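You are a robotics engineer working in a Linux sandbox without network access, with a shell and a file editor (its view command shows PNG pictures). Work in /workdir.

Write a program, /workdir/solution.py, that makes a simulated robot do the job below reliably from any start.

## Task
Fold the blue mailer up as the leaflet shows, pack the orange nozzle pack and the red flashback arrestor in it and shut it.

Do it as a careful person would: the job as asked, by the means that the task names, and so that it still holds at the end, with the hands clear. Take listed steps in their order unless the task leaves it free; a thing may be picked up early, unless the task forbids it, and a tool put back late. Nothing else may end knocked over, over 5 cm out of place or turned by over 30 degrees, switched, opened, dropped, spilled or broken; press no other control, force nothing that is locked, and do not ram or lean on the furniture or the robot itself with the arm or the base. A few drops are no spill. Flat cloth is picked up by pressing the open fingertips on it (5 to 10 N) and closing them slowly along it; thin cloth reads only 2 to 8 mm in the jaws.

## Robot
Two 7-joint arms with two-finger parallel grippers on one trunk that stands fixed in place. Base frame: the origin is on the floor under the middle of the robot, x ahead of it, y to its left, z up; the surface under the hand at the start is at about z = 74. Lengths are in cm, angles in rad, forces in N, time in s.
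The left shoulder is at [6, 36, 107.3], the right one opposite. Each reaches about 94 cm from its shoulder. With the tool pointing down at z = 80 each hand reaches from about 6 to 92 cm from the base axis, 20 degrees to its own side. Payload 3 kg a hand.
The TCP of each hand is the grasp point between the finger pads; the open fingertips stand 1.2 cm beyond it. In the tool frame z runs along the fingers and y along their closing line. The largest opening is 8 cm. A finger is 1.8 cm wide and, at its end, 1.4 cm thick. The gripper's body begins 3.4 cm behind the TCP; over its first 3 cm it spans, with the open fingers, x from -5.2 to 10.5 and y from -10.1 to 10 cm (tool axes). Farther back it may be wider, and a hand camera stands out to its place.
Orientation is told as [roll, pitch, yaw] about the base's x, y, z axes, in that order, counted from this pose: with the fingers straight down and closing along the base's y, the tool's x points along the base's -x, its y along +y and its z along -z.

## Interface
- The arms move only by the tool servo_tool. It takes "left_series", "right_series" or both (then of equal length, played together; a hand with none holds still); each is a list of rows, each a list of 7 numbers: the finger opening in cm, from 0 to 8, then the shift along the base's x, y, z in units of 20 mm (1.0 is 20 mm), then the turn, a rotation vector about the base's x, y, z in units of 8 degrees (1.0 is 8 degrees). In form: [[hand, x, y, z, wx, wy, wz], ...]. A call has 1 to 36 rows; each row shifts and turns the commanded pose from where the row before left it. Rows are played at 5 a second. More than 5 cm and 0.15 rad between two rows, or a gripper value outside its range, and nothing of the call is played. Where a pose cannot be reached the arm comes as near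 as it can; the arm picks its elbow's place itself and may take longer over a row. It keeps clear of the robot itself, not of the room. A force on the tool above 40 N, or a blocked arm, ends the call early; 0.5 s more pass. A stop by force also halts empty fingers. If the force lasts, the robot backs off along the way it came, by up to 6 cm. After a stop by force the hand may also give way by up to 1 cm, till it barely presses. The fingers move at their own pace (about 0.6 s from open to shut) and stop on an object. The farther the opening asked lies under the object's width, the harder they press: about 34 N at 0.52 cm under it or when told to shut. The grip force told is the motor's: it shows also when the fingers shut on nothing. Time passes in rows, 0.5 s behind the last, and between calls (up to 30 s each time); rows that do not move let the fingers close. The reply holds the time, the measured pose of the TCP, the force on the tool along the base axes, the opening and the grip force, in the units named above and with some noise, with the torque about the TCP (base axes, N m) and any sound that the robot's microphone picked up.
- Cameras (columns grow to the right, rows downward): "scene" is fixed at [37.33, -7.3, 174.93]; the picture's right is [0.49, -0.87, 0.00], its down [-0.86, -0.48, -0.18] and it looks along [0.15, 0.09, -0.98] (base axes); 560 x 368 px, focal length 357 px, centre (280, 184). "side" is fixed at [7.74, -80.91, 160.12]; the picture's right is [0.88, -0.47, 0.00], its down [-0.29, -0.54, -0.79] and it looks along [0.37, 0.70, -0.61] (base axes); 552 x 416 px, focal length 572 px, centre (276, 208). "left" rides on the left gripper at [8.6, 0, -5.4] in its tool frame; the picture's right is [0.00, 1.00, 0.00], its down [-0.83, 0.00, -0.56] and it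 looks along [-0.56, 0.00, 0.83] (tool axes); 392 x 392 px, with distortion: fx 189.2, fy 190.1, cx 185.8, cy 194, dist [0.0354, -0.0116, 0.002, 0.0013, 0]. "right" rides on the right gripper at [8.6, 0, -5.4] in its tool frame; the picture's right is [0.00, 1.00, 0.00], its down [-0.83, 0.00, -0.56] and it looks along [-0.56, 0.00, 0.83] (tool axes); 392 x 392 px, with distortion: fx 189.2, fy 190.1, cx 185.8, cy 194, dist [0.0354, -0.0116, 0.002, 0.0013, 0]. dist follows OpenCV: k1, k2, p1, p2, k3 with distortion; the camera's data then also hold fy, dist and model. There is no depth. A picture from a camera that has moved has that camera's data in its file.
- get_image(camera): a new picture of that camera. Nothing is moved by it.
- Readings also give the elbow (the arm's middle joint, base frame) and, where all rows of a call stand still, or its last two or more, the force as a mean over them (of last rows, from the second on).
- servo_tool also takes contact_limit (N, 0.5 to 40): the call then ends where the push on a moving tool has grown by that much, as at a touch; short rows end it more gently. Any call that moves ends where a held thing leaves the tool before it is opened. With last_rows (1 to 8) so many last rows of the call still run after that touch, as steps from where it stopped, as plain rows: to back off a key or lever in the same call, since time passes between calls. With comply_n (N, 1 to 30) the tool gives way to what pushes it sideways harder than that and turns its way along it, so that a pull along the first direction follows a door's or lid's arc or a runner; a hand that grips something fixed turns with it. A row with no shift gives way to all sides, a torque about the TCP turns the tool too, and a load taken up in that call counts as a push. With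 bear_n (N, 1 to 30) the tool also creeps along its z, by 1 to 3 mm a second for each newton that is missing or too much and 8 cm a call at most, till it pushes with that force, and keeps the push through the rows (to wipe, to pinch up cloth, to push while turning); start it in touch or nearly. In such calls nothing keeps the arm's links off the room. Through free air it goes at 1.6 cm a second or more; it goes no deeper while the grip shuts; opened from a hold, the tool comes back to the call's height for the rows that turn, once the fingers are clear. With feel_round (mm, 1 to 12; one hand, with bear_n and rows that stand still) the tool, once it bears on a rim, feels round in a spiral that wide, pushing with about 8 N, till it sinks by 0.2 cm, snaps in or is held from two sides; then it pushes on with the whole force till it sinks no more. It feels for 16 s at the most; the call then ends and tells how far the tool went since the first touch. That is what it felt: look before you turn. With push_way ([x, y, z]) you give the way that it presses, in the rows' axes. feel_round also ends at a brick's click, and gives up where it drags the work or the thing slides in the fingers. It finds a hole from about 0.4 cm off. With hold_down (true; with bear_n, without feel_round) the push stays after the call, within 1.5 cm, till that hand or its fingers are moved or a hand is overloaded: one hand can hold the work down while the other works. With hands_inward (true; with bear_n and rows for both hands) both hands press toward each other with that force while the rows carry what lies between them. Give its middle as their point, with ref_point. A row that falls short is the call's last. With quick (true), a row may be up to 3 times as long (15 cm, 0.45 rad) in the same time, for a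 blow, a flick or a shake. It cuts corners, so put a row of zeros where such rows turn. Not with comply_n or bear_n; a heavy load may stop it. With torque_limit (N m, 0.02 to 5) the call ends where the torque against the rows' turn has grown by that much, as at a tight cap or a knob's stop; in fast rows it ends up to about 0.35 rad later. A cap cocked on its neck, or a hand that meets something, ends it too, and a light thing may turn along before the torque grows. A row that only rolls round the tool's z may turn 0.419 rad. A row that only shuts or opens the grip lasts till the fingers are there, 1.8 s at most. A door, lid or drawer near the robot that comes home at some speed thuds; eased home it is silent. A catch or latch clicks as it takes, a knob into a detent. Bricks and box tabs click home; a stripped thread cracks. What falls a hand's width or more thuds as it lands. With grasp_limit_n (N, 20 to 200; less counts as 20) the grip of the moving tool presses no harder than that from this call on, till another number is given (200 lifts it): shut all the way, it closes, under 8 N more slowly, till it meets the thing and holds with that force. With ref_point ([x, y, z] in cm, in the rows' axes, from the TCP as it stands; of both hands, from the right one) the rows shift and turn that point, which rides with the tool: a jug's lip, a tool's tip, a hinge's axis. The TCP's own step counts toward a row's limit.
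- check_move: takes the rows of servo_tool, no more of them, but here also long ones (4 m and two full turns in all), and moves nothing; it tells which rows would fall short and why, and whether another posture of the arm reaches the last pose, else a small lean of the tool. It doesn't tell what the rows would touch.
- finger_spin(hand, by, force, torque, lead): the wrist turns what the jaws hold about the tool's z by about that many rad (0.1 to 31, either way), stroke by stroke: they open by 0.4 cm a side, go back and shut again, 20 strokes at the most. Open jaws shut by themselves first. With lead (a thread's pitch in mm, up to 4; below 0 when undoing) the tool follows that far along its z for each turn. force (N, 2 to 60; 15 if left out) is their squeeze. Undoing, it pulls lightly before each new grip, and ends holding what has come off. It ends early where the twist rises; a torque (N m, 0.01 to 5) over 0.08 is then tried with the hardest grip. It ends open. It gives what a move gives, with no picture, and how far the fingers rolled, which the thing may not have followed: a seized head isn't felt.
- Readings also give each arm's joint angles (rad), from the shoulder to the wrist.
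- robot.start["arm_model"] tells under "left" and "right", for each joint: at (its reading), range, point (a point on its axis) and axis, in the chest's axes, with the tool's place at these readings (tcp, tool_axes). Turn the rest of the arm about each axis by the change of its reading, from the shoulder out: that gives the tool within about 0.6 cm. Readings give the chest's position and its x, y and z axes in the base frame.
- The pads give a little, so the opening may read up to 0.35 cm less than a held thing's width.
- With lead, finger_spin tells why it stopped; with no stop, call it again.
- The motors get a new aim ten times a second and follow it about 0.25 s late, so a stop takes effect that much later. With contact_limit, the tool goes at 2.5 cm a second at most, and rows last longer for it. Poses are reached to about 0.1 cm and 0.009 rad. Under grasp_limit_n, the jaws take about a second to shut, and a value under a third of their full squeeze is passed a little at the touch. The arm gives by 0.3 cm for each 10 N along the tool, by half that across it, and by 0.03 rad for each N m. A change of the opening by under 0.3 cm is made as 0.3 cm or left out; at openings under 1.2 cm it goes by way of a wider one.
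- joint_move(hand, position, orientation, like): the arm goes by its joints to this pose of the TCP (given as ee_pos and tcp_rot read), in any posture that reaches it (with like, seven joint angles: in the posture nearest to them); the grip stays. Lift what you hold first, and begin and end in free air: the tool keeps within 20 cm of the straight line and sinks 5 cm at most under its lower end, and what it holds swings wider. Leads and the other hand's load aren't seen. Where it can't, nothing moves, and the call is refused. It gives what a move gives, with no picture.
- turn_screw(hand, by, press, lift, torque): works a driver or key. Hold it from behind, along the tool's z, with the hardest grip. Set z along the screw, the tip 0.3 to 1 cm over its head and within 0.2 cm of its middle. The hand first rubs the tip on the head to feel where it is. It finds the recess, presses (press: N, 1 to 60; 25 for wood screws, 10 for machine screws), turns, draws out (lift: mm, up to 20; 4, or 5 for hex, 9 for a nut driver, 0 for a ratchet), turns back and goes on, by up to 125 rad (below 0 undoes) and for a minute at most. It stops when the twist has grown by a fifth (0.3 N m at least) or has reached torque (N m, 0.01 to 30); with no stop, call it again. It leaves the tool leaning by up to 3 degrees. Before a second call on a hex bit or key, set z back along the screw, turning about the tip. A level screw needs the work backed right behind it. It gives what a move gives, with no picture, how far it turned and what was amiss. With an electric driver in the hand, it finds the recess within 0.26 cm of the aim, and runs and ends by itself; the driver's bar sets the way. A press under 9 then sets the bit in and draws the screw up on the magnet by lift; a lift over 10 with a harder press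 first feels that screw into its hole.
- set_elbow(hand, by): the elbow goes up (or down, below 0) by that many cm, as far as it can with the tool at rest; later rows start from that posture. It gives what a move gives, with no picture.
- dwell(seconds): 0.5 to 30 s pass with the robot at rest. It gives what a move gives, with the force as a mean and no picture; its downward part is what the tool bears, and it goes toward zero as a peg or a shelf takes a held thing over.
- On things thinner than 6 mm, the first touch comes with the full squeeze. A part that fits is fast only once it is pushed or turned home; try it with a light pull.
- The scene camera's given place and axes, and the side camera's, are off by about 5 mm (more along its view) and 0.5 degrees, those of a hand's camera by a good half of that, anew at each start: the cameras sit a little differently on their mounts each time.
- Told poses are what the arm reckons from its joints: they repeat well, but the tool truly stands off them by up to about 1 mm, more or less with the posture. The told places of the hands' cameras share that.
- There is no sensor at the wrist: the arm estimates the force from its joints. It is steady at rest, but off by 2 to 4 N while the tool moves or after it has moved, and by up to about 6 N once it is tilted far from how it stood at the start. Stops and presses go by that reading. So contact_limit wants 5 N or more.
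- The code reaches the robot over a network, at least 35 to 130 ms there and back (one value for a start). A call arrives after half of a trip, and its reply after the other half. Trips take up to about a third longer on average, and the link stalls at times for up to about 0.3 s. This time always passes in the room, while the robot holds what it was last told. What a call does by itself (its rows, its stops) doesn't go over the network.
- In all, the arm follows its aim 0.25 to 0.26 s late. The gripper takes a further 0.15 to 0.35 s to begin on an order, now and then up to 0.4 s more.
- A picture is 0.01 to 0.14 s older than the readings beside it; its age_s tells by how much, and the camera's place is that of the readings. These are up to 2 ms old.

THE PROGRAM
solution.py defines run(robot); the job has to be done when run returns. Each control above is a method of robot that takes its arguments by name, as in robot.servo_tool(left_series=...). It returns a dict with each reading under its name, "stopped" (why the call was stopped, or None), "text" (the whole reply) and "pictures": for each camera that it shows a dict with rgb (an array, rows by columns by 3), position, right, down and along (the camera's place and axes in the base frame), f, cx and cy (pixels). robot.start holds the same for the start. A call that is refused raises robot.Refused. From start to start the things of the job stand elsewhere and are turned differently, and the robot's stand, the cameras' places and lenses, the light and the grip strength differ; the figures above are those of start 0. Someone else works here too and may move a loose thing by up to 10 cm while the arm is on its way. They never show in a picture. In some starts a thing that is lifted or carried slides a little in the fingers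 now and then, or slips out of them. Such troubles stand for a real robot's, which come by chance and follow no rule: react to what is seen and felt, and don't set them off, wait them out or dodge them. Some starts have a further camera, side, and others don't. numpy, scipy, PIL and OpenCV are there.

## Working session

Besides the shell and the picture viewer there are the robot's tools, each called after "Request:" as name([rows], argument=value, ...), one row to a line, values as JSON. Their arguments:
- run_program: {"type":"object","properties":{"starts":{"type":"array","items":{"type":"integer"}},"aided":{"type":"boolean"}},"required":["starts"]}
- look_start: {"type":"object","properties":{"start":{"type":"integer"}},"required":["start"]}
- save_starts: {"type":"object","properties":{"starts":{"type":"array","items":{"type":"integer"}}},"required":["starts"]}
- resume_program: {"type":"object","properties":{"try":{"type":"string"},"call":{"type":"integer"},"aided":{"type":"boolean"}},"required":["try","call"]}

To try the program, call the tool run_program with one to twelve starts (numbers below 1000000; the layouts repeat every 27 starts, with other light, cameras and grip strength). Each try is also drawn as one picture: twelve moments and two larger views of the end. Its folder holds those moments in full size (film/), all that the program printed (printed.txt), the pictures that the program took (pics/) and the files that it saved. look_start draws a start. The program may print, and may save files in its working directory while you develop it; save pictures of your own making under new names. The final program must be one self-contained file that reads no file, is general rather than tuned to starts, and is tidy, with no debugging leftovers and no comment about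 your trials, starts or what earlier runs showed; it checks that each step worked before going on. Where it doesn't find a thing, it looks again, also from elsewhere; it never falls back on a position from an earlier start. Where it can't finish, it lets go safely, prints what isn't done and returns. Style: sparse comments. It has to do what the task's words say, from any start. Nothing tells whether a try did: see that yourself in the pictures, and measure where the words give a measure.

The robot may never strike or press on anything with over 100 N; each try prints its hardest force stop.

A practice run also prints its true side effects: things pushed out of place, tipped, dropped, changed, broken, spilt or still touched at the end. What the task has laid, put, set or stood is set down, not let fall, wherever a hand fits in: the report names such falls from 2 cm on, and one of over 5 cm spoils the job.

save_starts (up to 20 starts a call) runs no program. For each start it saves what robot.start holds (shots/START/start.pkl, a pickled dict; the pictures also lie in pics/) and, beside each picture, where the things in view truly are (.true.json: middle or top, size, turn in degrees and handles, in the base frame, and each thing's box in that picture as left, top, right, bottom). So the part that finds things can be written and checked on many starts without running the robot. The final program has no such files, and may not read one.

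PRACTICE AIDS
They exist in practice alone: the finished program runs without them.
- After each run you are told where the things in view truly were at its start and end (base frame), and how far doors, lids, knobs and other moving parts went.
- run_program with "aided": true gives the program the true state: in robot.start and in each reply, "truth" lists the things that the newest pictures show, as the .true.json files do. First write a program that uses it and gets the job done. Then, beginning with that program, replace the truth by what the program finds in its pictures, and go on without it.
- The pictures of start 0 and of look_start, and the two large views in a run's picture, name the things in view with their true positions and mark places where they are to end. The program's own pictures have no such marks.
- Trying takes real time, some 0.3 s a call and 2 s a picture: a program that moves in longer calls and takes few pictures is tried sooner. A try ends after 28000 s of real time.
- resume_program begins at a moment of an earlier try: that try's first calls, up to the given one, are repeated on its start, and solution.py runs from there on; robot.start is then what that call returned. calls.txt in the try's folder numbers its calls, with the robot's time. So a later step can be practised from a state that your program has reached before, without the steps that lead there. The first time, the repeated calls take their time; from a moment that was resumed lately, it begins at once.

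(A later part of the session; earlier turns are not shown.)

```bash
cd /workdir; cat dev/job.py
```

```text
Step = namedtuple('Step', 'what act done outcomes leeway', defaults=[1.0])

# The mailer's x, y and yaw at which both hands reach all of it best, and how far from them they still do.
BEST, LEEWAY = vec(53.3, 4.5, 0), vec(6.5, 9.5, 6)

# Where a hand lets an item go in the mailer's left half.
SLOT = vec(0.8, 3.5, 2.45)


class Job:
    """Folds, packs and shuts the mailer. A side s names a hand as well; angles are in degrees from flat."""

    def __init__(self, robot):
        self.rig = Rig(robot)
        self.mounts = {s: np.zeros(6) for s in SIDES}
        self.state = dict.fromkeys(POSE + list(PANELS)[1:], 0.0)
        self.loose, self.views, self.locked = [], [], set()
        self.overbends, self.lid_home = 0, False

    def plan(self):
        state = self.state
        raised = {'back': 90, 'lid': 57, 'front': 30, ('back ear', LEFT): -41, ('back ear', RIGHT): -41}
        plan = [Step('lift the lid off the table', self.prime_back_wall, lambda: self.lid_slope() > 11, [{'back': 15, 'lid': 15}]),
                Step('fold the back wall up', self.back_wall, lambda: state['back'] > 90 - 2 * self.overbends and state['front'] > 18,
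                     [raised, {**raised, 'front': 0}, {'back': 40, 'lid': 45}]),
                Step('fold the front wall up', self.front_wall, lambda: state['front'] > 75, [{'front': 83}])]
        for s in SIDES:
            plan.append(Step(f'fold the {HAND[s]} ears in', partial(self.ears, s), lambda s=s: not self.open_ears(s),
                             [{('front ear', s): 95, ('back ear', s): 95}]))
        for s in SIDES:
            rolled = [{('outer', s): o, ('top', s): t, ('inner', s): i} for o, t, i in ((90, 70, 108), (43, 54, 62), (45, 60, 2), (40, 10, 6))]
            plan.append(Step(f'fold and lock the {HAND[s]} side', partial(self.side, s), lambda s=s: s in self.locked, rolled))
        for item in ITEMS:
            plan.append(Step(f'pack the {item.name}', partial(self.pack, item), lambda item=item: self.packed(item), []))
        return plan + [
            Step('fold the wings and the tuck flap', self.flaps, lambda: state['tuck'] > 28 and min(state['wing', s] for s in SIDES) > 88,
                 [{'lid': 91, 'tuck': 60, ('wing', LEFT): 103, ('wing', RIGHT): 103}, {'tuck': 60},
                  {'tuck': 60, ('wing', LEFT): 103}, {'tuck': 60, ('wing', LEFT): 103, ('wing', RIGHT): 55}], 0.75),
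            Step('lower the lid', self.lower_lid, lambda: state['lid'] > 122, [{'lid': 131}]),
            Step('shut the lid', self.shut, lambda: self.lid_home and state['lid'] > 168, [{'lid': 180, 'tuck': 89}, {'lid': 143}])]

    def achieve(self, step, tries=9):
        self.loose += dict.fromkeys(name for outcome in step.outcomes for name in outcome if name not in self.loose)
        for attempt in range(tries):
            try:
                self.square_up(0.6 if attempt > 1 else step.leeway)
                self.park()
                self.make_room()
                step.act()
            except Trouble:
                self.retreat()
            self.look(step.outcomes)
            if step.done():
                return
        raise Trouble(f'could not {step.what}')

    # Looking

    def park(self, *sides):
        """Takes the hands up beside the mailer, with the elbows turned out."""
        rig = self.rig
        places = {s: (vec(58, self.near_best(1)[1] + 22 * s, 101), upright(s, 10, -15)) for s in sides or SIDES}
        rig.move({s: (*rig.local(place), 8) for s, place in places.items()}, step=4)
        for s, place in places.items():
            rig.settle(s, *place, [0.3 * s, 0.5, -0.3 * s, 2.0, 0, 1.0, 0])

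    def view(self, s):
        return View(s, self.rig.robot.get_image(camera=HAND[s])['pictures'][HAND[s]], self.mounts[s])

    def near_best(self, share):
        """The x, y and yaw nearest to the mailer's within this share of the leeway."""
        return np.clip([self.state[k] for k in POSE], BEST - share * LEEWAY, BEST + share * LEEWAY)

    def views_from(self, vantage):
        middle = vec(*self.near_best(0.9)[:2], TABLE)
        poses = {s: [(vec(-6.4, 20 * s, 29), upright(s, 25)),
                     (vec(6, 24 * s, 27), sideways(-s, -5)),
                     (vec(2, 24 * s, 30), upright(s, 10, -15))][vantage] for s in SIDES}
        self.rig.move({s: (*self.rig.local((middle + p, R)), 8) for s, (p, R) in poses.items()}, step=4, rest=1)
        return [self.view(s) for s in SIDES]

    def adopt(self, state):
        self.state.update(state)
        self.rig.origin, self.rig.axes = vec(state['x'], state['y'], TABLE), turn('z', state['yaw'])

    def survey(self):
        """Finds the flat blank, and fits the mounts of the hands' cameras to it."""
        ahead = [{**self.state, 'x': 52, 'y': y} for y in (-15, 15)]
        self.views = [View(s, self.rig.robot.start['pictures'][HAND[s]], self.mounts[s]) for s in SIDES]
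        for _ in range(3):
            state, share = locate(self.views, ahead, [])
            if share > 0.3:
                self.adopt(state)
            self.views = self.views_from(0) + self.views_from(1)
            mounts = {s: np.zeros(6) for s in SIDES}
            state, share = refine(self.views, locate(self.views, [self.state], [])[0], POSE, mounts)
            if share > 0.75:
                self.mounts = mounts
                self.adopt(state)
                return
            self.views = self.views_from(2)
        raise Trouble('could not find the flat mailer')

    def look(self, outcomes):
        """Fits the mailer to new pictures; `outcomes` are the changes that the last step may have made."""
        changes = [{name: a for name, a in outcome.items() if name in self.loose} for outcome in outcomes]
        guesses = [{**self.state, **change} for change in changes if change] + [dict(self.state)]
        self.views = []
        for vantage, needed in ((0, 0.6), (2, 0.5), (1, 0.35)):
            try:
                self.views += self.views_from(vantage)
            except Trouble:
                self.retreat()
                continue
            state, share = locate(self.views, guesses, self.loose)
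            if share > needed:
                self.adopt(state)
                return
        raise Trouble('could not make out the mailer')

    def has_moved(self, s):
        """Whether the camera of hand s sees the mailer elsewhere; if so, that place is taken over."""
        state, share = locate([self.view(s)], [self.state], [])
        moved = share > 0.4 and np.hypot(state['x'] - self.state['x'], state['y'] - self.state['y']) > 0.8
        if moved:
            self.adopt(state)
        return moved

    def spot(self, item, views):
        """The item's x, y and direction in the mailer's frame, or None."""
        found = [sighting for view in views for sighting in view.sightings(item)]
        if not found:
            return None
        x, y, direction = min(found, key=lambda sighting: sighting[0])[1]
        p, _ = self.rig.local((vec(x, y, TABLE), np.eye(3)))
        return vec(p[0], p[1], half_turn(direction - self.state['yaw']))

    def search(self, first):
        """The last views, then new ones: into the mailer, and over the table on either side of it."""
        yield self.views
        yield from map(self.views_from, (2, 1))
        for s in (first, -first):
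            for x, y in ((0, 33), (-8, 22), (8, 42)):
                self.rig.move({s: (vec(x, y * s, 26), upright(), 8)}, step=4, rest=1)
                yield [self.view(s)]

    def find(self, item):
        for views in self.search(item.side):
            place = self.spot(item, views)
            if place is not None:
                return place
        raise Trouble(f'could not find the {item.name}')

    # Holding and letting go

    def hold_down(self, s, x, y, R, above=12, sink=1.1, check=True):
        """Presses the card on the table with the open fingertips."""
        rig = self.rig
        p = vec(x, y, 0.8) - tip(R, 8, vec(0, 0, -1))
        rig.move({s: [(p + vec(0, 0, above), R, 8), (p,)]}, step=4, rest=1)
        if check and self.has_moved(-s):
            raise Trouble('the mailer has moved')
        rig.trim(s)
        rig.move({s: (p - vec(0, 0, sink),)}, step=0.3, rest=1)

    def lift_off(self, s, by=12):
        p = self.rig.target(s)[0]
        self.rig.move({s: [(p + vec(0, 0, 1.5),), (p + vec(0, 0, by),)]}, step=3)

    def draw_back(self, s, by):
        p, R = self.rig.target(s)
        self.rig.move({s: (p - by * R[:, 2],)})

    def grip(self, s, p, R, opening=5):
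        """Takes a flap by its faces, coming in along the fingers."""
        rig = self.rig
        before = p - 6 * R[:, 2]
        rig.move({s: [(before + vec(0, 3 * s, 4), R, opening), (before,)]}, step=4, rest=1)
        rig.trim(s)
        rig.move({s: (p,)}, step=1.5)
        self.pinch(s)

    def pinch(self, s):
        self.rig.jaws(s, 0, rest=4)
        self.check_pinch(s)

    def check_pinch(self, s):
        if not 0.15 < self.rig.width(s) < 0.8:
            raise Trouble('the fingers have no flat hold on the card')

    def pinch_front(self, s):
        """Holds the mailer by the top of its front wall."""
        rig = self.rig
        R, p = sideways(s, 44), vec(-HALF_X - 0.15, 5.3 * s, 6.1)
        rig.move({s: [(p + vec(-0.5, 5 * s, 12), R, 4.5), (p + vec(-0.5, 0, 3),)]}, step=4, rest=1)
        if self.has_moved(-s):
            raise Trouble('the mailer has moved')
        rig.trim(s)
        rig.move({s: [(p + vec(-0.5, 0, 0),), (p, None, 2.5)]}, step=0.8)
        self.pinch(s)

    def free_front(self, s):
        self.rig.jaws(s, 3, rest=4)
        self.lift_off(s)

    def square_up(self, share):
        """Drags the mailer back, if it has got to where the hands would not reach all of it."""
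        rig, state = self.rig, self.state
        if state['lid'] > 75 or (self.near_best(share) == [state[k] for k in POSE]).all():
            return
        s = RIGHT if state['yaw'] + state['y'] > BEST[1] else LEFT
        self.park()
        if state['front'] > 70:
            self.pinch_front(s)
        else:
            self.hold_down(s, 0.8, 11 * s, upright(back=-5), sink=1.3)
        held = rig.target(s)
        self.adopt(dict(zip(POSE, self.near_best(0.5)), yaw=0.0))
        rig.move({s: held}, step=0.7, swing=2, rest=1)
        (self.free_front if state['front'] > 70 else self.lift_off)(s)
        self.look([])

    def retreat(self):
        """Lets go of everything and clears the hands."""
        rig = self.rig
        if rig.carrier:
            self.put_back(rig.carrier)
        for s in sorted(SIDES, key=rig.width):
            with suppress(Trouble):
                rig.jaws(s, min(rig.width(s) + 2, 8), rest=4, grasp_limit_n=200)
            with suppress(Trouble):
                self.draw_back(s, 7)
                self.lift_off(s, max(2, 18 - rig.pose(s)[0][2]))

    # Back and front walls

    def prime_back_wall(self):
        """Lifts the lid by the rear edge of its left wing, so that a finger fits under it."""
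        rig = self.rig
        self.hold_down(RIGHT, -4.2, 0, upright(back=22))
        R = turn('z', 25) @ sideways(LEFT, 35)
        corner = tip(R, 0, vec(-0.95, -0.3, -1))

        def at(a, push=None, lift=0.07):
            r = 17.0 - (push or np.interp(a, (0, 10, 30, 66), (0.8, 0.9, 1.6, 1.8)))
            return vec(HALF_X + r * cos(a), 10.4, lift + (r + PIVOT) * sin(a)) - corner, R, 0

        first = max(self.lid_slope() - 2, 0)
        rig.move({LEFT: [(at(first, -1, 14)[0] + vec(-4, 6, 0), R, 0), at(first, -1, 3)]}, step=4)
        for height, step in ((0.6, 1), (0.25, 0.08), (0.09, 0.08)):
            rig.move({LEFT: at(first, -0.7, height)}, step=step, rest=1)
            rig.trim(LEFT)
        rig.move({LEFT: at(first, lift=0.02)}, step=0.2)
        rig.move({LEFT: [at(a) for a in steps(first + 2, 66, 4)]}, step=1.2)
        rig.move({LEFT: [at(a) for a in steps(62, 38, 4)] + [at(34, -1.2), (at(34, -1.5)[0] + vec(0, 9, 3),)]}, step=1.5)
        self.lift_off(RIGHT)

    def lid_slope(self):
        return (self.state['back'] + 2 * self.state['lid']) / 3

    @staticmethod
    def on_wing(wall, lid, tilt=0.0, taut=0.0):
        """Left hand on the lid's wing, for these angles of the back wall to the floor, and of lid and floor to the table."""
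        p = vec(-HALF_X, 12.6, PIVOT) + 2 * HALF_X * rise(tilt) + (WALL + taut) * rise(wall + tilt) + 7.3 * rise(lid)
        return p, turn('y', 90 - lid) @ sideways(LEFT, 55)

    def scoop_lid(self):
        """Slides a finger under the left wing, raises the lid with it and shuts the fingers on the wing."""
        rig = self.rig
        R = turn('y', 20) @ sideways(LEFT, 50)

        def at(a):
            opening = np.interp(a, (20, 68), (8, 1.5))
            return self.on_wing(a - 3, a + 3)[0] + vec(0, np.interp(a, (26, 60), (1.7, 0)), 0) - rise(-20) * opening / 2, R, opening

        first = max(self.lid_slope() - 10, 9)
        p, _, opening = at(first)
        rig.move({LEFT: [(p + vec(0, 6.5, 5.5), R, opening), (p + vec(0, 3.5, 0),)]}, rest=1)
        rig.trim(LEFT)
        rig.move({LEFT: (p,)}, step=0.5)
        rig.move({LEFT: [at(a) for a in steps(first, 68, 6)]}, step=0.8)
        self.pinch(LEFT)

    def back_wall(self):
        """Overbends the back wall by the lid; then tilts the floor up from the held front wall, which starts that crease."""
        rig, state = self.rig, self.state
        self.hold_down(RIGHT, -4.2, 0, upright(back=22))
        if state['back'] < 60:
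            self.scoop_lid()
        else:
            self.grip(LEFT, *self.on_wing(state['back'], state['lid']))
        # Drawn taut, the lid can bend back against the wall, whichever way it was bent before.
        rig.move({LEFT: [self.on_wing(a, np.interp(a, (65, 90, 125), (71, 78, 95)), taut=np.interp(a, (65, 75, 100, 125), (0, 1.3, 1.3, 0)))
                         for a in steps(max(65, state['back']), 135, 5)]}, step=1)
        self.check_pinch(LEFT)
        with suppress(Trouble):
            rig.move({LEFT: self.on_wing(163, 95)}, step=0.3, rest=1)
        rig.wait(8)
        self.overbends += 1
        rig.move({LEFT: [self.on_wing(a, np.interp(a, (83, 163), (60, 95))) for a in steps(149, 83, 6)]}, step=1.2)
        if state['front'] < 18:
            self.lift_off(RIGHT, 2)
            self.hold_down(RIGHT, -8.6, -2, upright(back=22), above=1.5, check=False)

            def tilt(a, b, **options):
                rig.move({LEFT: [self.on_wing(83, min(60 + t, 80), t) for t in steps(a, b, 5)]}, **options)

            tilt(0, 62, step=1.5, rest=3)
            rig.wait(4)
            tilt(62, 32, step=1.5)
            self.lift_off(RIGHT, 4)
            tilt(32, 0, step=1)
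        self.lift_off(RIGHT, 8)
        rig.jaws(LEFT, 3)
        self.draw_back(LEFT, 7)

    def front_wall(self):
        rig = self.rig
        self.hold_down(LEFT, 0.8, 11, upright(back=-5), sink=1.5)
        R = turn('y', -25) @ sideways(RIGHT, 44)

        def at(a, r=5.0):
< truncated lines 325-421 >
..., PIVOT) + 4.5 * rise(outer) + 0.15 * rise(outer - 90)
            opening = np.interp(outer, (60, 92), (7.5, 6))
            return self.finger_at(s, point[::2], np.interp(outer, (50, 92), (45, 33)), opening / 2, opening)

        first = np.clip(self.state['outer', s] - 14, 28, 70)
        p, R, opening = round_it(first)
        rig.move({s: [(p + vec(0, 7 * s, 10), R, opening), (p - 6 * R[:, 2],)]}, step=4, rest=1)
        rig.trim(s)
        rig.move({s: [round_it(a) for a in steps(first, 92, 6)]}, step=0.7)

    def lock_side(self, s):
        """Pinches the double wall and presses it down till both tabs click into their slots."""
        rig = self.rig
        astride = partial(self.astride, s)
        rig.move({s: [astride(3.6, 5), astride(2.8), astride(2.3)]}, step=0.3, rest=1)
        # The tabs drag on the floor; rocking the pinch lifts them along.
        rig.move({s: [astride(1.95, 4), astride(1.6, 8), astride(1.25, 12)]}, step=0.3, swing=2, rest=2)
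        rig.jaws(s, 0)
        for _ in range(3):
            with suppress(Trouble):
                rig.move({s: astride(1)[:2]}, swing=2, rest=2)
            if rig.width(s) < 1.1:
                break
            rig.move({s: astride(1.25, 12)[:2]}, swing=2, rest=2)
        for _ in range(4):
            rig.move({s: (astride(1)[0], upright(), 1.5)}, swing=2, rest=4, grasp_limit_n=200)
            if rig.clicks < 2:
                rig.move({s: (astride(1, z=1.73)[0],)}, step=0.3, rest=2)
                rig.jaws(s, 0, rest=6, grasp_limit_n=20)
                rig.jaws(s, 1.5, rest=4, grasp_limit_n=200)
            rig.move({s: (astride(1, z=1.3)[0],)}, step=0.2, rest=2)
            if rig.clicks >= 2:
                fixed = {'front': 90, 'back': 88.5, ('front ear', s): 90, ('back ear', s): 90, ('outer', s): 90, ('top', s): 87, ('inner', s): 93}
                self.state.update(fixed)
                self.loose = [name for name in self.loose if name not in fixed]
                self.locked.add(s)
                rig.clicks = 0
                break
        rig.move({s: (astride(1)[0], None, 3)}, rest=3)
        self.lift_off(s, 14)

    def side(self, s):
        rig = self.rig
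        curled = self.state['top', s] + self.state['inner', s] > 100
        self.pinch_front(-s)
        (self.raise_curled_side if curled else self.raise_side)(s)
        rig.move({s: [self.backed(s, c) for c in steps(100 if curled else 55, 137, 7)]}, step=0.4)
        self.lock_side(s)
        self.free_front(-s)

    # Items

    @staticmethod
    def inside(place):
        return place is not None and abs(place[0]) < HALF_X and abs(place[1]) < HALF_Y

    @staticmethod
    def span(item, place):
        """How far the item reaches from its middle along x and y."""
        return np.abs(turn('z', place[2])[:2, :2]) @ (item.length / 2, item.width / 2)

    def packed(self, item):
        """Whether the item lies in the mailer, clear of where the tuck flap and the wings go."""
        place = self.spot(item, self.views)
        if not self.inside(place):
            return False
        span = self.span(item, place)
        return place[0] - span[0] > -4.5 and abs(place[1]) + span[1] < 7.7

    def make_room(self):
        """Slides items away that lie where the hands have to work."""
        for item in ITEMS:
            place = self.spot(item, self.views)
            if place is None or self.inside(place) or not -17 < place[0] < 24:
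                continue
            if abs(place[1]) < (24.5 if len(self.locked) == 2 else 26.5 + self.span(item, place)[1]):
                self.slide(item, place)

    def close_look(self, item, s, pose):
        self.rig.move({s: pose}, step=4, rest=1)
        self.views = [self.view(s)]
        place = self.spot(item, self.views)
        if place is None:
            raise Trouble(f'lost sight of the {item.name}')
        return place

    def slide(self, item, place):
        """Drags an item by its top: off the side wall if it lies in the mailer, else away from the mailer."""
        rig = self.rig
        s = LEFT if place[1] > 0 else RIGHT
        x, y, _ = place = self.close_look(item, s, (vec(place[0] - 3, place[1], 20), upright(), 8))
        spread = 0
        if self.inside(place):
            R, shift = upright(s, -13), vec(SLOT[0] - x, s * SLOT[1] - y, 0)
            if item.width > 3:
                # A flat item would take the mailer along, so the outer finger has to stay at the wall.
                spread, shift = abs(shift[1]) + 0.4, shift * (1, 0.5, 1)
            p = vec(min(x, SLOT[0]), s * min(abs(y) + item.width / 2 - 1, 7.2), 0.3) - 1.22 * R[:, 2]
        else:
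            R, shift = sideways(s, np.interp(abs(y), (13, 18), (45, 25))), vec(0, 34 * s - y, 0)
            p = vec(x, s * max(abs(y) - 0.3, 11.3), 0) - tip(R, 0, vec(0, 0, -1))
        rig.move({s: [(p + vec(0, 0, 17), R, 0), (p + vec(0, 0, 5),)]}, step=3, rest=1)
        rig.move({s: (p + vec(0, 0, 0.8),)}, step=0.3, contact_limit=6)
        p = rig.target(s)[0]
        drag = [(p + f * shift, R, f * spread) for f in [0] * 7 + list(steps(0.125, 1, 0.125))]
        rig.move({s: drag}, step=1, rest=2, bear_n=10, push_way=[0, 0, -1])
        rig.trim(s)
        self.lift_off(s)
        self.close_look(item, s, (vec(x - 3, y, 20) + shift, upright(), 8))
        self.park(s)

    def take(self, item, place):
        """Picks an item up with the nearer hand, and returns that hand."""
        rig = self.rig
        s = LEFT if place[1] > 0 else RIGHT

        def over(place, height):
            if abs(place[1]) < 23.5:
                raise Trouble(f'the {item.name} lies too near the mailer')
            return vec(place[0], place[1], height), turn('z', place[2]) @ upright(), 8

        for _ in range(4):
            aim = self.close_look(item, s, over(place, 12))
            place = self.close_look(item, s, over(aim, 5))
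            if np.hypot(*(place - aim)[:2]) < 0.8 and abs(half_turn(place[2] - aim[2])) < 8:
                break
        rig.trim(s)
        if rig.move({s: over(aim, 1.6)}, step=1, contact_limit=12):
            raise Trouble(f'the fingers came down on the {item.name}')
        rig.jaws(s, 0, rest=6, grasp_limit_n=30)
        rig.carrier = s
        self.check_hold(item)
        return s

    def check_hold(self, item):
        if not 1.5 < self.rig.width(self.rig.carrier) < item.width + 0.6:
            raise Trouble(f'the {item.name} is not held')

    def set_down(self, s, p):
        rig = self.rig
        rig.trim(s)
        if rig.move({s: (p,)}, step=0.8, rest=1, contact_limit=8) and rig.pose(s)[0][2] > p[2] + 2.5:
            raise Trouble('something is in the way')
        rig.carrier = None
        rig.jaws(s, min(rig.width(s) + 1, 8), rest=4, grasp_limit_n=200)
        self.lift_off(s, 10)

    def put_back(self, s):
        """Sets what the hand still holds down beside the mailer."""
        rig = self.rig
        with suppress(Trouble):
            if rig.width(s) > 1.5 and rig.pose(s)[0][2] > 2:
                self.lift_off(s, max(2, 12 - rig.pose(s)[0][2]))
                rig.move({s: [(vec(4, 32 * s, 12), upright()), (vec(4, 32 * s, 5),)]}, step=2)
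                self.set_down(s, vec(4, 32 * s, 1.6))
        rig.carrier = None

    def pack(self, item):
        rig = self.rig
        taken = [self.spot(other, self.views)[1] for other in ITEMS if self.packed(other)]
        place = self.find(item)
        if self.inside(place):
            self.slide(item, place)
            return
        s = self.take(item, place)
        slot = -int(np.copysign(1, taken[0])) if taken else s
        R, spot = upright(slot, -13), SLOT * (1, slot, 1)
        rig.move({s: [(rig.target(s)[0] + vec(0, 0, 9.4),), (vec(-0.5, 23 * s, 12), upright())]}, step=2)
        for _ in range(3):
            self.check_hold(item)
            rig.move({s: (spot + vec(0, 0, 7.5), R)}, step=2, rest=1)
            if not self.has_moved(-s):
                break
        self.check_hold(item)
        self.set_down(s, spot)

    # Wings and tuck flap

    @staticmethod
    def on_lid(lid, p, R, opening=None):
        """Carries a pose that is given for an upright lid over to a lid at this angle to the table."""
        Q = turn('y', 90 - lid)
        return LID_HINGE + Q @ (p - LID_HINGE), Q @ R, opening

    def wing_grip(self, s, lid, a=0.0, back=0.0):
        Q = turn('z', s * a)
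        R = Q @ sideways(-s, -60)
        return self.on_lid(lid, vec(HALF_X, s * LID_Y, 13.0) + Q @ vec(0, 3.9 * s, 0) - back * R[:, 2], R)[:2]

    def tuck_grip(self, s, lid, a=0.0, back=0.0):
        Q = turn('y', -a)
        R = Q @ sideways(s, 62)
        return self.on_lid(lid, LID_HINGE + vec(0, 6.2 * s, LID) + Q @ vec(0, 0, 4.2) - back * R[:, 2], R)[:2]

    def wing_sweep(self, s, lid, a):
        """One fingertip behind the wing at its angle a; from 90 on, the other backs the lid."""
        r = np.interp(a, (20, 90, 130), (4.4, 3.8, 3.0))
        pad = -r * sin(a) + 0.15 * cos(a) + 1.43 * np.interp(a, (80, 110), (1, 0))
        opening = np.interp(a, (50, 80), (0, 1)) * max(np.interp(a, (100, 130), (1.3, 0.15)) - pad, 0)
        p = vec(HALF_X + pad + opening / 2, s * (LID_Y + r * cos(a) + 0.15 * sin(a) + 1.36), 13.6)
        return self.on_lid(lid, p, sideways(-s, -80), opening)

    def fold_tuck(self, s, lid):
        rig = self.rig
        at, first = partial(self.tuck_grip, s, lid), self.state['tuck']
        self.grip(s, *at(first), 4)
        rig.move({s: [at(a) for a in steps(first, 108, 6)]}, step=1.2, rest=1)
        rig.wait(3)
        rig.move({s: [at(a) for a in steps(108, 60, 7)]})
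        rig.jaws(s, 3)
        rig.move({s: [at(60, 6), at(20, 10)]})

    def twist_wing(self, s, lid):
        """Twists the gripped wing to start its crease, and lets it go."""
        rig = self.rig
        rig.move({s: [self.wing_grip(s, lid, a) for a in steps(0, 84, 6)]}, step=1.2, rest=1)
        rig.wait(3)
        rig.move({s: [self.wing_grip(s, lid, a) for a in steps(84, 45, 7)]})
        rig.jaws(s, 3)
        self.draw_back(s, 5.5)

    def squeeze_wing(self, s, lid):
        """Sweeps the wing over and squeezes it flat on the lid, and keeps that hold."""
        rig = self.rig
        p, R, _ = self.wing_sweep(s, lid, 15)
        rig.move({s: [(p + vec(-1, 5 * s, 0), R, 0), (p + vec(0, 3 * s, 0),), (p,)]}, rest=1)
        rig.trim(s)
        rig.move({s: [self.wing_sweep(s, lid, a) for a in (*steps(15, 80, 10), 80, 80, *steps(80, 160, 10))]}, step=0.6, rest=2)
        rig.move({s: (self.wing_sweep(s, lid, 172)[0], None, 0)}, rest=4)
        if not 0.45 < rig.width(s) < 1.2:
            raise Trouble('the wing is not folded')

    def free_wing(self, s, lid):
        p, R, _ = self.wing_sweep(s, 90, 172)
        path = [(vec(HALF_X + 0.15 - 0.44 * g, p[1], p[2]), R, g) for g in steps(1.4, 7.4, 0.6)]
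        path.append((path[-1][0] + vec(0, 7 * s, 0), R))
        self.rig.move({s: [self.on_lid(lid, *pose) for pose in path]}, step=1)

    def flaps(self):
        """One hand holds the lid by a wing while the other folds; then both bend the lid forward, so that it stands upright."""
        rig, lid = self.rig, self.state['lid']
        flat = [s for s in SIDES if self.state['wing', s] < 25]
        if RIGHT in flat:
            self.grip(RIGHT, *self.wing_grip(RIGHT, lid), 5)
        else:
            self.pinch_front(RIGHT)
        if self.state['tuck'] < 28:
            self.fold_tuck(LEFT, lid)
        if LEFT in flat:
            self.grip(LEFT, *self.wing_grip(LEFT, lid), 4)
            self.twist_wing(LEFT, lid)
        self.squeeze_wing(LEFT, lid)
        if RIGHT in flat:
            self.twist_wing(RIGHT, lid)
        else:
            self.free_front(RIGHT)
            self.park(RIGHT)
        self.squeeze_wing(RIGHT, lid)
        rig.move({s: [self.wing_sweep(s, a, 172)[:2] for a in steps(lid, 116, 6)] for s in SIDES}, step=1, rest=2)
        rig.wait(3)
        rig.move({s: [self.wing_sweep(s, a, 172)[:2] for a in steps(116, 92, 6)] for s in SIDES}, step=1)
        for s in SIDES:
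            self.free_wing(s, 92)

    # Lid

    @staticmethod
    def lid_point(lid, along):
        return LID_HINGE + along * rise(lid) + 0.15 * rise(lid - 90)

    def lower_lid(self):
        """Bends the lid down with a fingertip, so that it stays low enough for one hand to span it and the tuck flap."""
        rig = self.rig
        R = upright(LEFT, 0, -5)

        def at(a):
            return self.lid_point(a, np.interp(a, (90, 150), (10.8, 9))) - R @ vec(0.9, 0, 1.22), R, 0

        first = self.state['lid'] - 19
        p = at(first)[0]
        rig.move({LEFT: [(p + vec(1.5, 6, 10), R, 0), (p + vec(1.5, 0, 5),), (p,)]}, step=3, rest=1)
        rig.trim(LEFT)
        rig.move({LEFT: [at(a) for a in steps(first, 160, 5)]}, step=0.8)
        rig.wait(4)
        rig.move({LEFT: [at(a) for a in steps(160, 110, 6)]}, step=1)
        self.lift_off(LEFT, 8)

    def back_up(self, s):
        """Sets a fingertip behind the back wall, so that the mailer cannot slide away."""
        rig = self.rig
        R = turn('z', -s * 30) @ sideways(s, 65)
        p = vec(HALF_X + 0.2, 6 * s, 4.8) - tip(R, 0, vec(-1, 0, 0))
        rig.move({s: [(p + vec(1.5, 12 * s, 10), R, 0), (p + vec(1.5, 4 * s, 1),), (p + vec(1, 0, 0),)]}, step=3, rest=1)
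        rig.trim(s)
        rig.move({s: (p,)}, step=0.3)

    def shut(self):
        """One finger bears on the lid while the other draws the tuck flap in behind the front wall; then the lid is pressed home."""
        rig = self.rig

        def at(lid, opening=8.0, tilt=None):
            tilt = max(152 - lid, -8) if tilt is None else tilt
            R = turn('y', tilt) @ sideways(LEFT, 15)
            return self.lid_point(lid, 5.8) + vec(0, -3, 0) - rise(-tilt) * opening / 2 - R @ vec(-0.9, 0, 1.22), R, opening

        self.back_up(RIGHT)
        p, R, _ = at(122, 8, 26)
        rig.move({LEFT: [(p - 9 * R[:, 2] + vec(-4, 5, 0), R, 8), (p - 3 * R[:, 2],)]}, step=3, rest=1)
        rig.trim(LEFT)
        rig.move({LEFT: [at(a, 8, 26) for a in steps(122, 145, 4)] + [at(145, 8, a) for a in steps(26, 7, 3)]}, step=0.5)
        rig.move({LEFT: [at(145, g) for g in steps(7.65, 5.55, 0.35)]}, rest=3)
        rig.move({LEFT: [at(a, 5.55) for a in steps(145, 160, 2)]}, rest=1)
        rig.move({LEFT: [at(160, g) for g in steps(5.9, 8, 0.35)]}, rest=2)
        rig.move({LEFT: [at(a) for a in steps(160, 183, 2)]}, rest=3)
        self.lid_home = rig.reading['left_wrist_force'][2] < 13
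        self.lift_off(LEFT, 8)
        p = rig.target(RIGHT)[0]
        rig.move({RIGHT: [(p + vec(1.5, 0, 0),), (p + vec(1.5, -8, 4),)]})


def run(robot):
    job = Job(robot)
    plan = job.plan()
    try:
        job.survey()
        while plan:
            job.achieve(plan[0])
            plan.pop(0)
    except Trouble as trouble:
        job.retreat()
        print(f'Stopped: {trouble}. Not done: ' + '; '.join(step.what for step in plan) + '.')
```

```bash
cd /workdir; cat dev/rig.py; cat dev/dbg.py; cat dev/mk.py
```

```text
"""Folds a roll-end mailer, packs the nozzle pack and the flashback arrestor in it and shuts it. Lengths are in cm."""
import re
from collections import namedtuple
from contextlib import suppress
from functools import partial

import cv2
import numpy as np
from scipy.ndimage import map_coordinates
from scipy.spatial.transform import Rotation

DEG = np.pi / 180
TABLE = 74.0
LEFT, RIGHT = 1, -1
SIDES = (LEFT, RIGHT)
HAND = {LEFT: 'left', RIGHT: 'right'}
DOWN = np.diag([-1.0, 1.0, -1.0])


class Trouble(Exception):
    pass


def vec(*a):
    return np.array(a, float)


def turn(axis, deg):
    return Rotation.from_rotvec(np.eye(3)['xyz'.index(axis)] * deg * DEG).as_matrix()


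def cos(deg):
    return np.cos(deg * DEG)


def sin(deg):
    return np.sin(deg * DEG)


def rise(deg):
    """Unit vector that rises by this angle from the x axis."""
    return vec(cos(deg), 0, sin(deg))


def half_turn(deg):
    return (deg + 90) % 180 - 90


def steps(a, b, size):
    return np.linspace(a, b, int(np.ceil(abs(b - a) / size - 1e-6)) + 1)


def upright(s=0, out=0.0, back=0.0):
    """Jaws along y, camera toward the robot; leaning out to side s and back to the robot."""
    return turn('x', -s * out) @ turn('y', -back) @ DOWN


def sideways(s, out):
    """Jaws along x, camera on top; leaning out to side s."""
    return turn('x', -s * out) @ turn('z', 90 * s) @ DOWN


def tip(R, opening, way):
    """Offset from the TCP of the fingertip corner (or edge) that leads along `way`."""
    pts = np.array([[x, y, 1.22] for x in (-0.9, 0.9) for y in (-opening / 2 - 1.43, opening / 2 + 1.43)]) @ R.T
    lead = pts @ way
    return pts[lead > lead.max() - 0.01].mean(0)


class Rig:
    """Moves the hands through (position, rotation, opening) waypoints given in the mailer's frame."""

    def __init__(self, robot):
        self.robot = robot
        self.reading = robot.start
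        self.origin, self.axes = vec(50, 0, TABLE), np.eye(3)
        self.aim = {s: self.measured(s) for s in SIDES}
        self.opening = {s: float(np.clip(self.width(s), 0, 8)) for s in SIDES}
        self.carrier = None
        self.clicks = 0

    def call(self, control, **arguments):
        try:
            self.reading = getattr(self.robot, control)(**arguments)
        except self.robot.Refused as refusal:
            raise Trouble(str(refusal)) from refusal
        self.clicks += sum(heard.count('click') for heard in re.findall(r'heard:.*', self.reading['text']))

    def measured(self, s):
        r, h = self.reading, HAND[s]
        return vec(*r[h + '_ee_pos']), Rotation.from_euler('xyz', r[h + '_tcp_rot']).as_matrix() @ DOWN

    def local(self, pose):
        return self.axes.T @ (pose[0] - self.origin), self.axes.T @ pose[1]

    def pose(self, s):
        return self.local(self.measured(s))

    def target(self, s):
        return self.local(self.aim[s])

    def width(self, s):
        return self.reading[HAND[s] + '_grip_width']

    def trim(self, *sides):
        """Counts further moves from where the hands truly are, which cancels their standing error."""
        self.aim.update({s: self.measured(s) for s in sides})

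    def settle(self, s, p, R, posture):
        """Brings the arm to the posture nearest to `posture` that gives this pose in the base frame."""
        with suppress(Trouble):
            self.call('joint_move', hand=HAND[s], position=p.tolist(), like=posture,
                      orientation=Rotation.from_matrix(R @ DOWN).as_euler('xyz').tolist())
            self.trim(s)

    def wait(self, seconds):
        self.call('dwell', seconds=seconds)

    def jaws(self, s, opening, rest=3, **options):
        self.move({s: (None, None, opening)}, rest=rest, **options)

    def move(self, paths, step=2.5, swing=7.0, rest=0, tries=4, **options):
        """Plays the hands' paths together; `step` (cm) and `swing` (degrees) limit each row. Tells whether a touch ended it."""
        paths = {s: p if isinstance(p, list) else [p] for s, p in paths.items()}
        now = {s: (*self.aim[s], self.opening[s]) for s in paths}
        rows, reached = {s: [] for s in paths}, {s: [] for s in paths}
        for i in range(max(map(len, paths.values()))):
            legs = {}
            for s, path in paths.items():
                p, R, g = (*path[min(i, len(path) - 1)], None, None)[:3]
                p = now[s][0] if p is None else self.origin + self.axes @ p
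                R = now[s][1] if R is None else self.axes @ R
                legs[s] = (p - now[s][0], Rotation.from_matrix(R @ now[s][1].T).as_rotvec(), now[s][2] if g is None else g)
            n = max(max(np.linalg.norm(d) / step, np.linalg.norm(w) / DEG / swing) for d, w, _ in legs.values())
            n = max(1, int(np.ceil(n - 1e-6)))
            for s, (d, w, g) in legs.items():
                for _ in range(n):
                    now[s] = (now[s][0] + d / n, Rotation.from_rotvec(w / n).as_matrix() @ now[s][1], float(g))
                    rows[s].append([float(x) for x in (g, *(d / n / 2), *(w / n / DEG / 8))])
                    reached[s].append(now[s])
        for s in paths:
            rows[s] += [[now[s][2]] + [0.0] * 6] * rest
            reached[s] += [now[s]] * rest
        total = len(rows[s])
        for a in range(0, total, 36):
            self.call('servo_tool', **{HAND[s] + '_series': rows[s][a:a + 36] for s in paths}, **options)
            for s in paths:
                *self.aim[s], self.opening[s] = reached[s][min(a + 36, total) - 1]
            why = self.reading['stopped']
            if 'out of reach' in self.reading['text']:
                self.trim(*paths)
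                raise Trouble('a pose was out of reach')
            if not why:
                continue
            # A stop drops both hands' aims, so the hand that stood still has to take up its press again.
            still = {s: self.target(s) for s in SIDES if s not in paths}
            self.trim(*SIDES)
            if still and tries:
                self.move(still, step=0.3, rest=1, tries=0)
            if 'contact_limit' in options and 'passed its limit' not in why:
                return True
            row = re.search(r'row (\d+)', why)
            jolted = any(HAND[s] + ' hand' in why for s in still)
            brushed = 'left the tool' in why and not self.carrier
            if not (tries and row and (jolted or brushed)):
                raise Trouble(why)
            left_over = {s: [(*self.local(w[:2]), w[2]) for w in reached[s][a + max(int(row[1]) - 2, 0):]] for s in paths}
            return self.move(left_over, step, swing, 0, tries - 1, **options)
        return False



import pickle, sys, time, copy
np.set_printoptions(precision=2, suppress=True, linewidth=200)
def note(*a):
    with open('marks.txt','a') as f: print(*a,file=f)
NAME={'front':'front wall','back':'back wall','lid':'lid','tuck':'tuck flap'}
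SHORT={'x':'x','y':'y','yaw':'yaw','front':'F','back':'B','lid':'Lid','tuck':'T'}
for s_ in SIDES:
    for k_,(v_,w_) in {'front ear':('front ear','Fe'),'back ear':('back ear','Be'),'outer':('outer wall','O'),'top':('wall top','T'),'inner':('inner wall','I'),'wing':('lid wing','W')}.items():
        NAME[k_,s_]=HAND[s_]+' '+v_; SHORT[k_,s_]=HAND[s_][0]+w_
SH={'blue mailer '+v:SHORT[k] for k,v in NAME.items()}
TN={'nozzle pack':'orange nozzle pack','flashback arrestor':'red flashback arrestor'}
def caller():
    f=sys._getframe(1); names=[]
    while f:
        if isinstance(f.f_locals.get('self'),Job) and f.f_code.co_name not in('achieve',) and f.f_code.co_filename==Job.plan.__code__.co_filename and f.f_lineno<DBG_LINE: names.append((f.f_code.co_name,f.f_lineno))
        f=f.f_back
    return '%s:%d'%names[0] if names else '-'
DBG_LINE=note.__code__.co_firstlineno
class Spy:
    def __init__(s,robot):
        s.r=robot; s.start=robot.start; s.Refused=robot.Refused; s.log=[]; s.tr={}; s.cur={}; s.n=0; s.shown={}; s.w=''; s.O0=None; s.job=None; s.it={}; s.last=robot.start; s.see(robot.start,'start','')
    def ang(s): return {SH[k]:s.tr[k]['now'] for k in SH if k in s.tr}
    def see(s,r,tag,name):
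        s.cur={t['name']:t for t in r.get('truth',[])}; s.tr.update(s.cur); m=s.tr.get('blue mailer'); o=''
        if 'left_ee_pos' in r and name!='get_image':
            s.last=r
            ex=[l for l in r.get('text','').split('\n') if l and not l.startswith(('left_','right_','clock','chest','left joints','right joints','stops so far'))]
            if ex and s.n: o+=' NOTE '+' '.join(ex)[:130]
            s.log.append(dict(tag=tag,n=s.n,t=r['clock'],q={h:np.array(r[h+'_joint angles']) for h in('left','right')},pose={h:(np.array(r[h+'_ee_pos']),Rotation.from_euler('xyz',r[h+'_tcp_rot']).as_matrix()@DOWN) for h in('left','right')},g={h:r[h+'_grip_width'] for h in('left','right')},F={h:r[h+'_wrist_force'] for h in('left','right')},floor=m and (turn('z',m['yaw']+90),np.array(m['centre'])),ang=s.ang(),O0=s.O0 or (m and m['centre']),truth=s.cur))
            if tag.startswith(('lock_side','jaws','pinch','take','squeeze')): o+=' g%.2f/%.2f'%(r['left_grip_width'],r['right_grip_width'])
            for h in ('left','right'):
                F=np.linalg.norm(r[h+'_wrist_force'])
                if F>26: o+=' %sF%.0f'%(h[0],F)
        if m:
            s.O0=s.O0 or m['centre']
            ch={k:a for k,a in s.ang().items() if abs(a-s.shown.get(k,0))>2.5}; s.shown.update(ch)
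            o+=''.join(f" {k}={a:.0f}" for k,a in ch.items())
            w=np.array([*m['centre'],m['yaw']*.2])
            if isinstance(s.w,str) or np.abs(w-s.w).max()>.25: s.w=w; o+=' @%.1f,%.1f,%.1f y%.0f'%(*(np.array(m['centre'])-[0,0,74.15]),m['yaw']+90)+(f" t{m['tilt']}" if m['tilt'] else '')
            for n in TN.values():
                if n in s.cur:
                    c=np.array(s.cur[n]['centre'])
                    if np.abs(c-s.it.get(n,0)).max()>.35: s.it[n]=c; o+=' %s%s y%.0f t%s'%(n[:3],c-m['centre'],s.cur[n]['yaw'],s.cur[n]['tilt'])
        if o: note(f'[{s.n}] {tag}{o}')
        return r
    def __getattr__(s,name):
        def f(**k):
            s.n+=1
            try: r=getattr(s.r,name)(**k)
            except s.Refused as e: note(f'[{s.n}] {caller()} REFUSED {str(e)[:150]}'); s.n-=1; raise
            return s.see(r,caller(),name)
        return f
def true_state(t):
    m=t['blue mailer']; st={k:t.get('blue mailer '+v,{}).get('now',0) for k,v in NAME.items()}
    st['lid']+=st['back']; st.update(x=m['centre'][0],y=m['centre'][1],yaw=m['yaw']+90.); return st
def debug(robot,resume=None,stop=None,hook=None):
    spy=Spy(robot); LOOKS=[]; STATES=[]; G=globals(); locate0=G['locate']; t0=time.time()
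    def locate(views,guesses,loose):
        c=time.process_time(); state,share=locate0(views,guesses,loose); tag=caller()
        o=f'   {tag} share {share:.2f} n{len(views)} {time.process_time()-c:.1f}s'
        if 'blue mailer' in spy.tr:
            t=true_state(spy.tr); o+=' '+' '.join(f"{SHORT[k]}{state[k]-t[k]:+.2f}" for k in POSE)+' '+' '.join(f"{SHORT[k]}{state[k]:.0f}({t[k]:.0f})" for k in loose if k in SHORT and (abs(state[k]-t[k])>2.5 or k in('front','back','lid')))
        else: o+=' '+' '.join(f"{SHORT[k]}{state[k]:.1f}" for k in POSE)+' '+' '.join(f"{SHORT[k]}{state[k]:.0f}" for k in loose)
        note(o); LOOKS.append(dict(tag=tag.split(':')[0],n=spy.n,pics=[(v.side,v.told) for v in views],guesses=copy.deepcopy(guesses),loose=list(loose),state=dict(state),share=share,mounts=copy.deepcopy(spy.job.mounts),truth=dict(spy.tr)))
        return state,share
    G['locate']=locate
    def wrap(name,after):
        f0=getattr(Job,name)
        def f(job,*a,**k):
            r=f0(job,*a,**k); after(job,a,r); return r
        setattr(Job,name,f)
    def seen(job,a,r):
        t=spy.tr.get(TN[a[0].name]); o=''
        if t: o='true %s %.0f'%(job.rig.local((np.array(t['centre']),np.eye(3)))[0][:2],half_turn(t['yaw']-job.state['yaw']))
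        note('   close',a[0].name,r,o)
    wrap('close_look',seen)
    wrap('packed',lambda job,a,r: r and note('   packed',a[0].name,job.spot(a[0],job.views)))
    def surveyed(job,a,r):
        note('   survey',{k:np.round(v,2) for k,v in job.mounts.items()},' '.join(f"{k}{job.state[k]-(true_state(spy.tr)[k] if spy.tr else 0):+.2f}" for k in POSE))
    wrap('survey',surveyed)
    init=Trouble.__init__
    Trouble.__init__=lambda e,*a:(init(e,*a),note('TROUBLE',caller(),str(a[0])[:170]))[0]
    job=spy.job=Job(spy); plan=job.plan(); total=len(plan)
    try:
        if resume:
            job.mounts={s:np.array(v) for s,v in resume['mounts'].items()}; job.adopt(resume['state']); job.loose=resume['loose']; job.locked=set(resume['locked']); plan=plan[resume['step']:]
            job.views=[job.view(s) for s in SIDES]
        else: job.survey()
        if hook: hook(job); plan=job.plan()[total-len(plan):]
        while plan and total-len(plan)!=stop:
            STATES.append(dict(call=spy.n,step=total-len(plan),state={k:float(v) for k,v in job.state.items()},loose=list(job.loose),locked=list(job.locked),mounts={s:v.tolist() for s,v in job.mounts.items()}))
            note('==',total-len(plan),plan[0].what,'call',spy.n,'clock %.0f real %.0f'%(spy.last['clock'],time.time()-t0))
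            job.achieve(plan[0]); plan.pop(0)
    except Trouble as trouble:
        job.retreat(); print(f'Stopped: {trouble}. Not done: ' + '; '.join(step.what for step in plan) + '.')
    finally:
        STATES.append(dict(call=spy.n,step=total-len(plan),state={k:float(v) for k,v in job.state.items()},loose=list(job.loose),locked=list(job.locked),mounts={s:v.tolist() for s,v in job.mounts.items()}))
        note('== end call',spy.n,'clock %.0f real %.0f'%(spy.last['clock'],time.time()-t0),' '.join('%s=%.0f'%x for x in spy.ang().items()))
        pickle.dump(LOOKS,open('looks.pkl','wb')); pickle.dump(spy.log,open('log.pkl','wb')); pickle.dump(STATES,open('states.pkl','wb'))
"""mk.py [final] [from=RUN:STEP] [stop=N] [x=file] : builds solution.py"""
import sys,glob,pickle
a=dict(x.split('=') if '=' in x else (x,1) for x in sys.argv[1:])
src=''.join(open(f'/workdir/dev/{f}.py').read() for f in ('rig','see','job'))
if 'final' not in a:
    res=None
    if 'from' in a:
        run,step=a['from'].split(':'); d=sorted(glob.glob(f'/workdir/runs/{run}*'))[-1]
        res=[s for s in pickle.load(open(d+'/states.pkl','rb')) if s['step']==int(step)][0]; print(d,'call',res['call'])
    src+=open('/workdir/dev/dbg.py').read()+('hook=None\n')+(open(f"/workdir/dev/{a['x']}.py").read() if 'x' in a else '')
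    src+=f"\ndef run(robot):\n    debug(robot,{res!r},{a.get('stop')},hook)\n"
open('/workdir/solution.py','w').write(src); compile(src,'solution.py','exec')
```

```bash
cd /workdir; head -c 9000 runs/074_start1002/calls.txt
```

```text
1 2.5 s servo_tool
2 2.5 s get_image
3 2.6 s get_image
4 6.2 s servo_tool
5 6.3 s get_image
6 6.4 s get_image
7 10.6 s servo_tool
8 12.0 s joint_move
9 14.0 s joint_move
10 15.6 s servo_tool
11 15.7 s get_image
12 20.1 s servo_tool
13 23.4 s servo_tool
14 24.7 s servo_tool
15 25.8 s servo_tool
16 27.8 s servo_tool
17 29.0 s servo_tool
18 30.4 s servo_tool
19 31.9 s servo_tool
20 33.2 s servo_tool
21 34.2 s servo_tool
22 37.6 s servo_tool
23 37.6 s get_image
24 37.7 s get_image
25 40.8 s servo_tool
26 42.4 s joint_move
27 44.1 s joint_move
28 47.1 s servo_tool
29 47.2 s get_image
30 48.9 s servo_tool
31 53.7 s servo_tool
32 55.1 s servo_tool
33 57.1 s servo_tool
34 58.6 s servo_tool
35 60.8 s servo_tool
36 64.8 s servo_tool
37 68.8 s servo_tool
38 70.4 s servo_tool
39 74.6 s servo_tool
40 74.7 s get_image
41 74.8 s get_image
42 77.2 s servo_tool
43 78.0 s joint_move
44 79.2 s joint_move
45 81.6 s servo_tool
46 81.7 s get_image
47 83.6 s servo_tool
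48 84.6 s servo_tool
49 85.6 s servo_tool
50 87.2 s servo_tool
51 88.3 s servo_tool
52 89.3 s servo_tool
53 90.9 s servo_tool
54 92.1 s servo_tool
55 93.5 s servo_tool
56 95.3 s servo_tool
57 95.3 s get_image
58 95.5 s get_image
59 98.4 s servo_tool
60 99.9 s joint_move
61 101.6 s joint_move
62 104.0 s servo_tool
63 104.0 s get_image
64 106.0 s servo_tool
65 107.1 s servo_tool
66 108.0 s servo_tool
67 109.6 s servo_tool
68 110.8 s servo_tool
69 111.8 s servo_tool
70 113.4 s servo_tool
71 114.5 s servo_tool
72 115.9 s servo_tool
73 117.7 s servo_tool
74 117.8 s get_image
75 117.9 s get_image
76 120.0 s servo_tool
77 120.8 s joint_move
78 121.8 s joint_move
79 124.2 s servo_tool
80 124.2 s get_image
81 126.2 s servo_tool
82 127.1 s servo_tool
83 128.1 s servo_tool
84 129.7 s servo_tool
85 130.9 s servo_tool
86 131.9 s servo_tool
87 133.4 s servo_tool
88 134.6 s servo_tool
89 136.0 s servo_tool
90 137.8 s servo_tool
91 137.8 s get_image
92 137.9 s get_image
93 140.4 s servo_tool
94 141.2 s joint_move
95 142.1 s joint_move
96 144.5 s servo_tool
97 144.6 s get_image
98 146.8 s servo_tool
99 147.8 s servo_tool
100 148.8 s servo_tool
101 150.3 s servo_tool
102 151.5 s servo_tool
103 152.5 s servo_tool
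104 154.1 s servo_tool
105 155.3 s servo_tool
106 156.7 s servo_tool
107 158.6 s servo_tool
108 158.7 s get_image
109 158.7 s get_image
110 161.5 s servo_tool
111 163.1 s joint_move
112 164.8 s joint_move
113 167.3 s servo_tool
114 167.4 s get_image
115 169.3 s servo_tool
116 170.4 s servo_tool
117 171.3 s servo_tool
118 172.9 s servo_tool
119 174.1 s servo_tool
120 175.1 s servo_tool
121 176.7 s servo_tool
122 177.9 s servo_tool
123 179.2 s servo_tool
124 181.0 s servo_tool
125 181.1 s get_image
126 181.2 s get_image
127 184.2 s servo_tool
128 185.1 s joint_move
129 186.0 s joint_move
130 188.4 s servo_tool
131 188.5 s get_image
132 190.5 s servo_tool
133 191.4 s servo_tool
134 193.1 s servo_tool
135 194.7 s servo_tool
136 195.9 s servo_tool
137 196.9 s servo_tool
138 198.5 s servo_tool
139 199.6 s servo_tool
140 201.0 s servo_tool
141 202.8 s servo_tool
142 202.9 s get_image
143 203.0 s get_image
144 205.0 s servo_tool
145 205.8 s joint_move
146 206.8 s joint_move
147 209.2 s servo_tool
148 209.2 s get_image
149 211.2 s servo_tool
150 212.1 s servo_tool
151 213.1 s servo_tool
152 214.6 s servo_tool
153 215.8 s servo_tool
154 216.8 s servo_tool
155 218.4 s servo_tool
156 219.6 s servo_tool
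157 221.0 s servo_tool
158 222.9 s servo_tool
159 223.0 s get_image
160 223.1 s get_image
161 225.3 s servo_tool
162 226.5 s servo_tool
163 227.5 s servo_tool
164 229.1 s servo_tool
165 230.2 s servo_tool
166 231.2 s servo_tool
```

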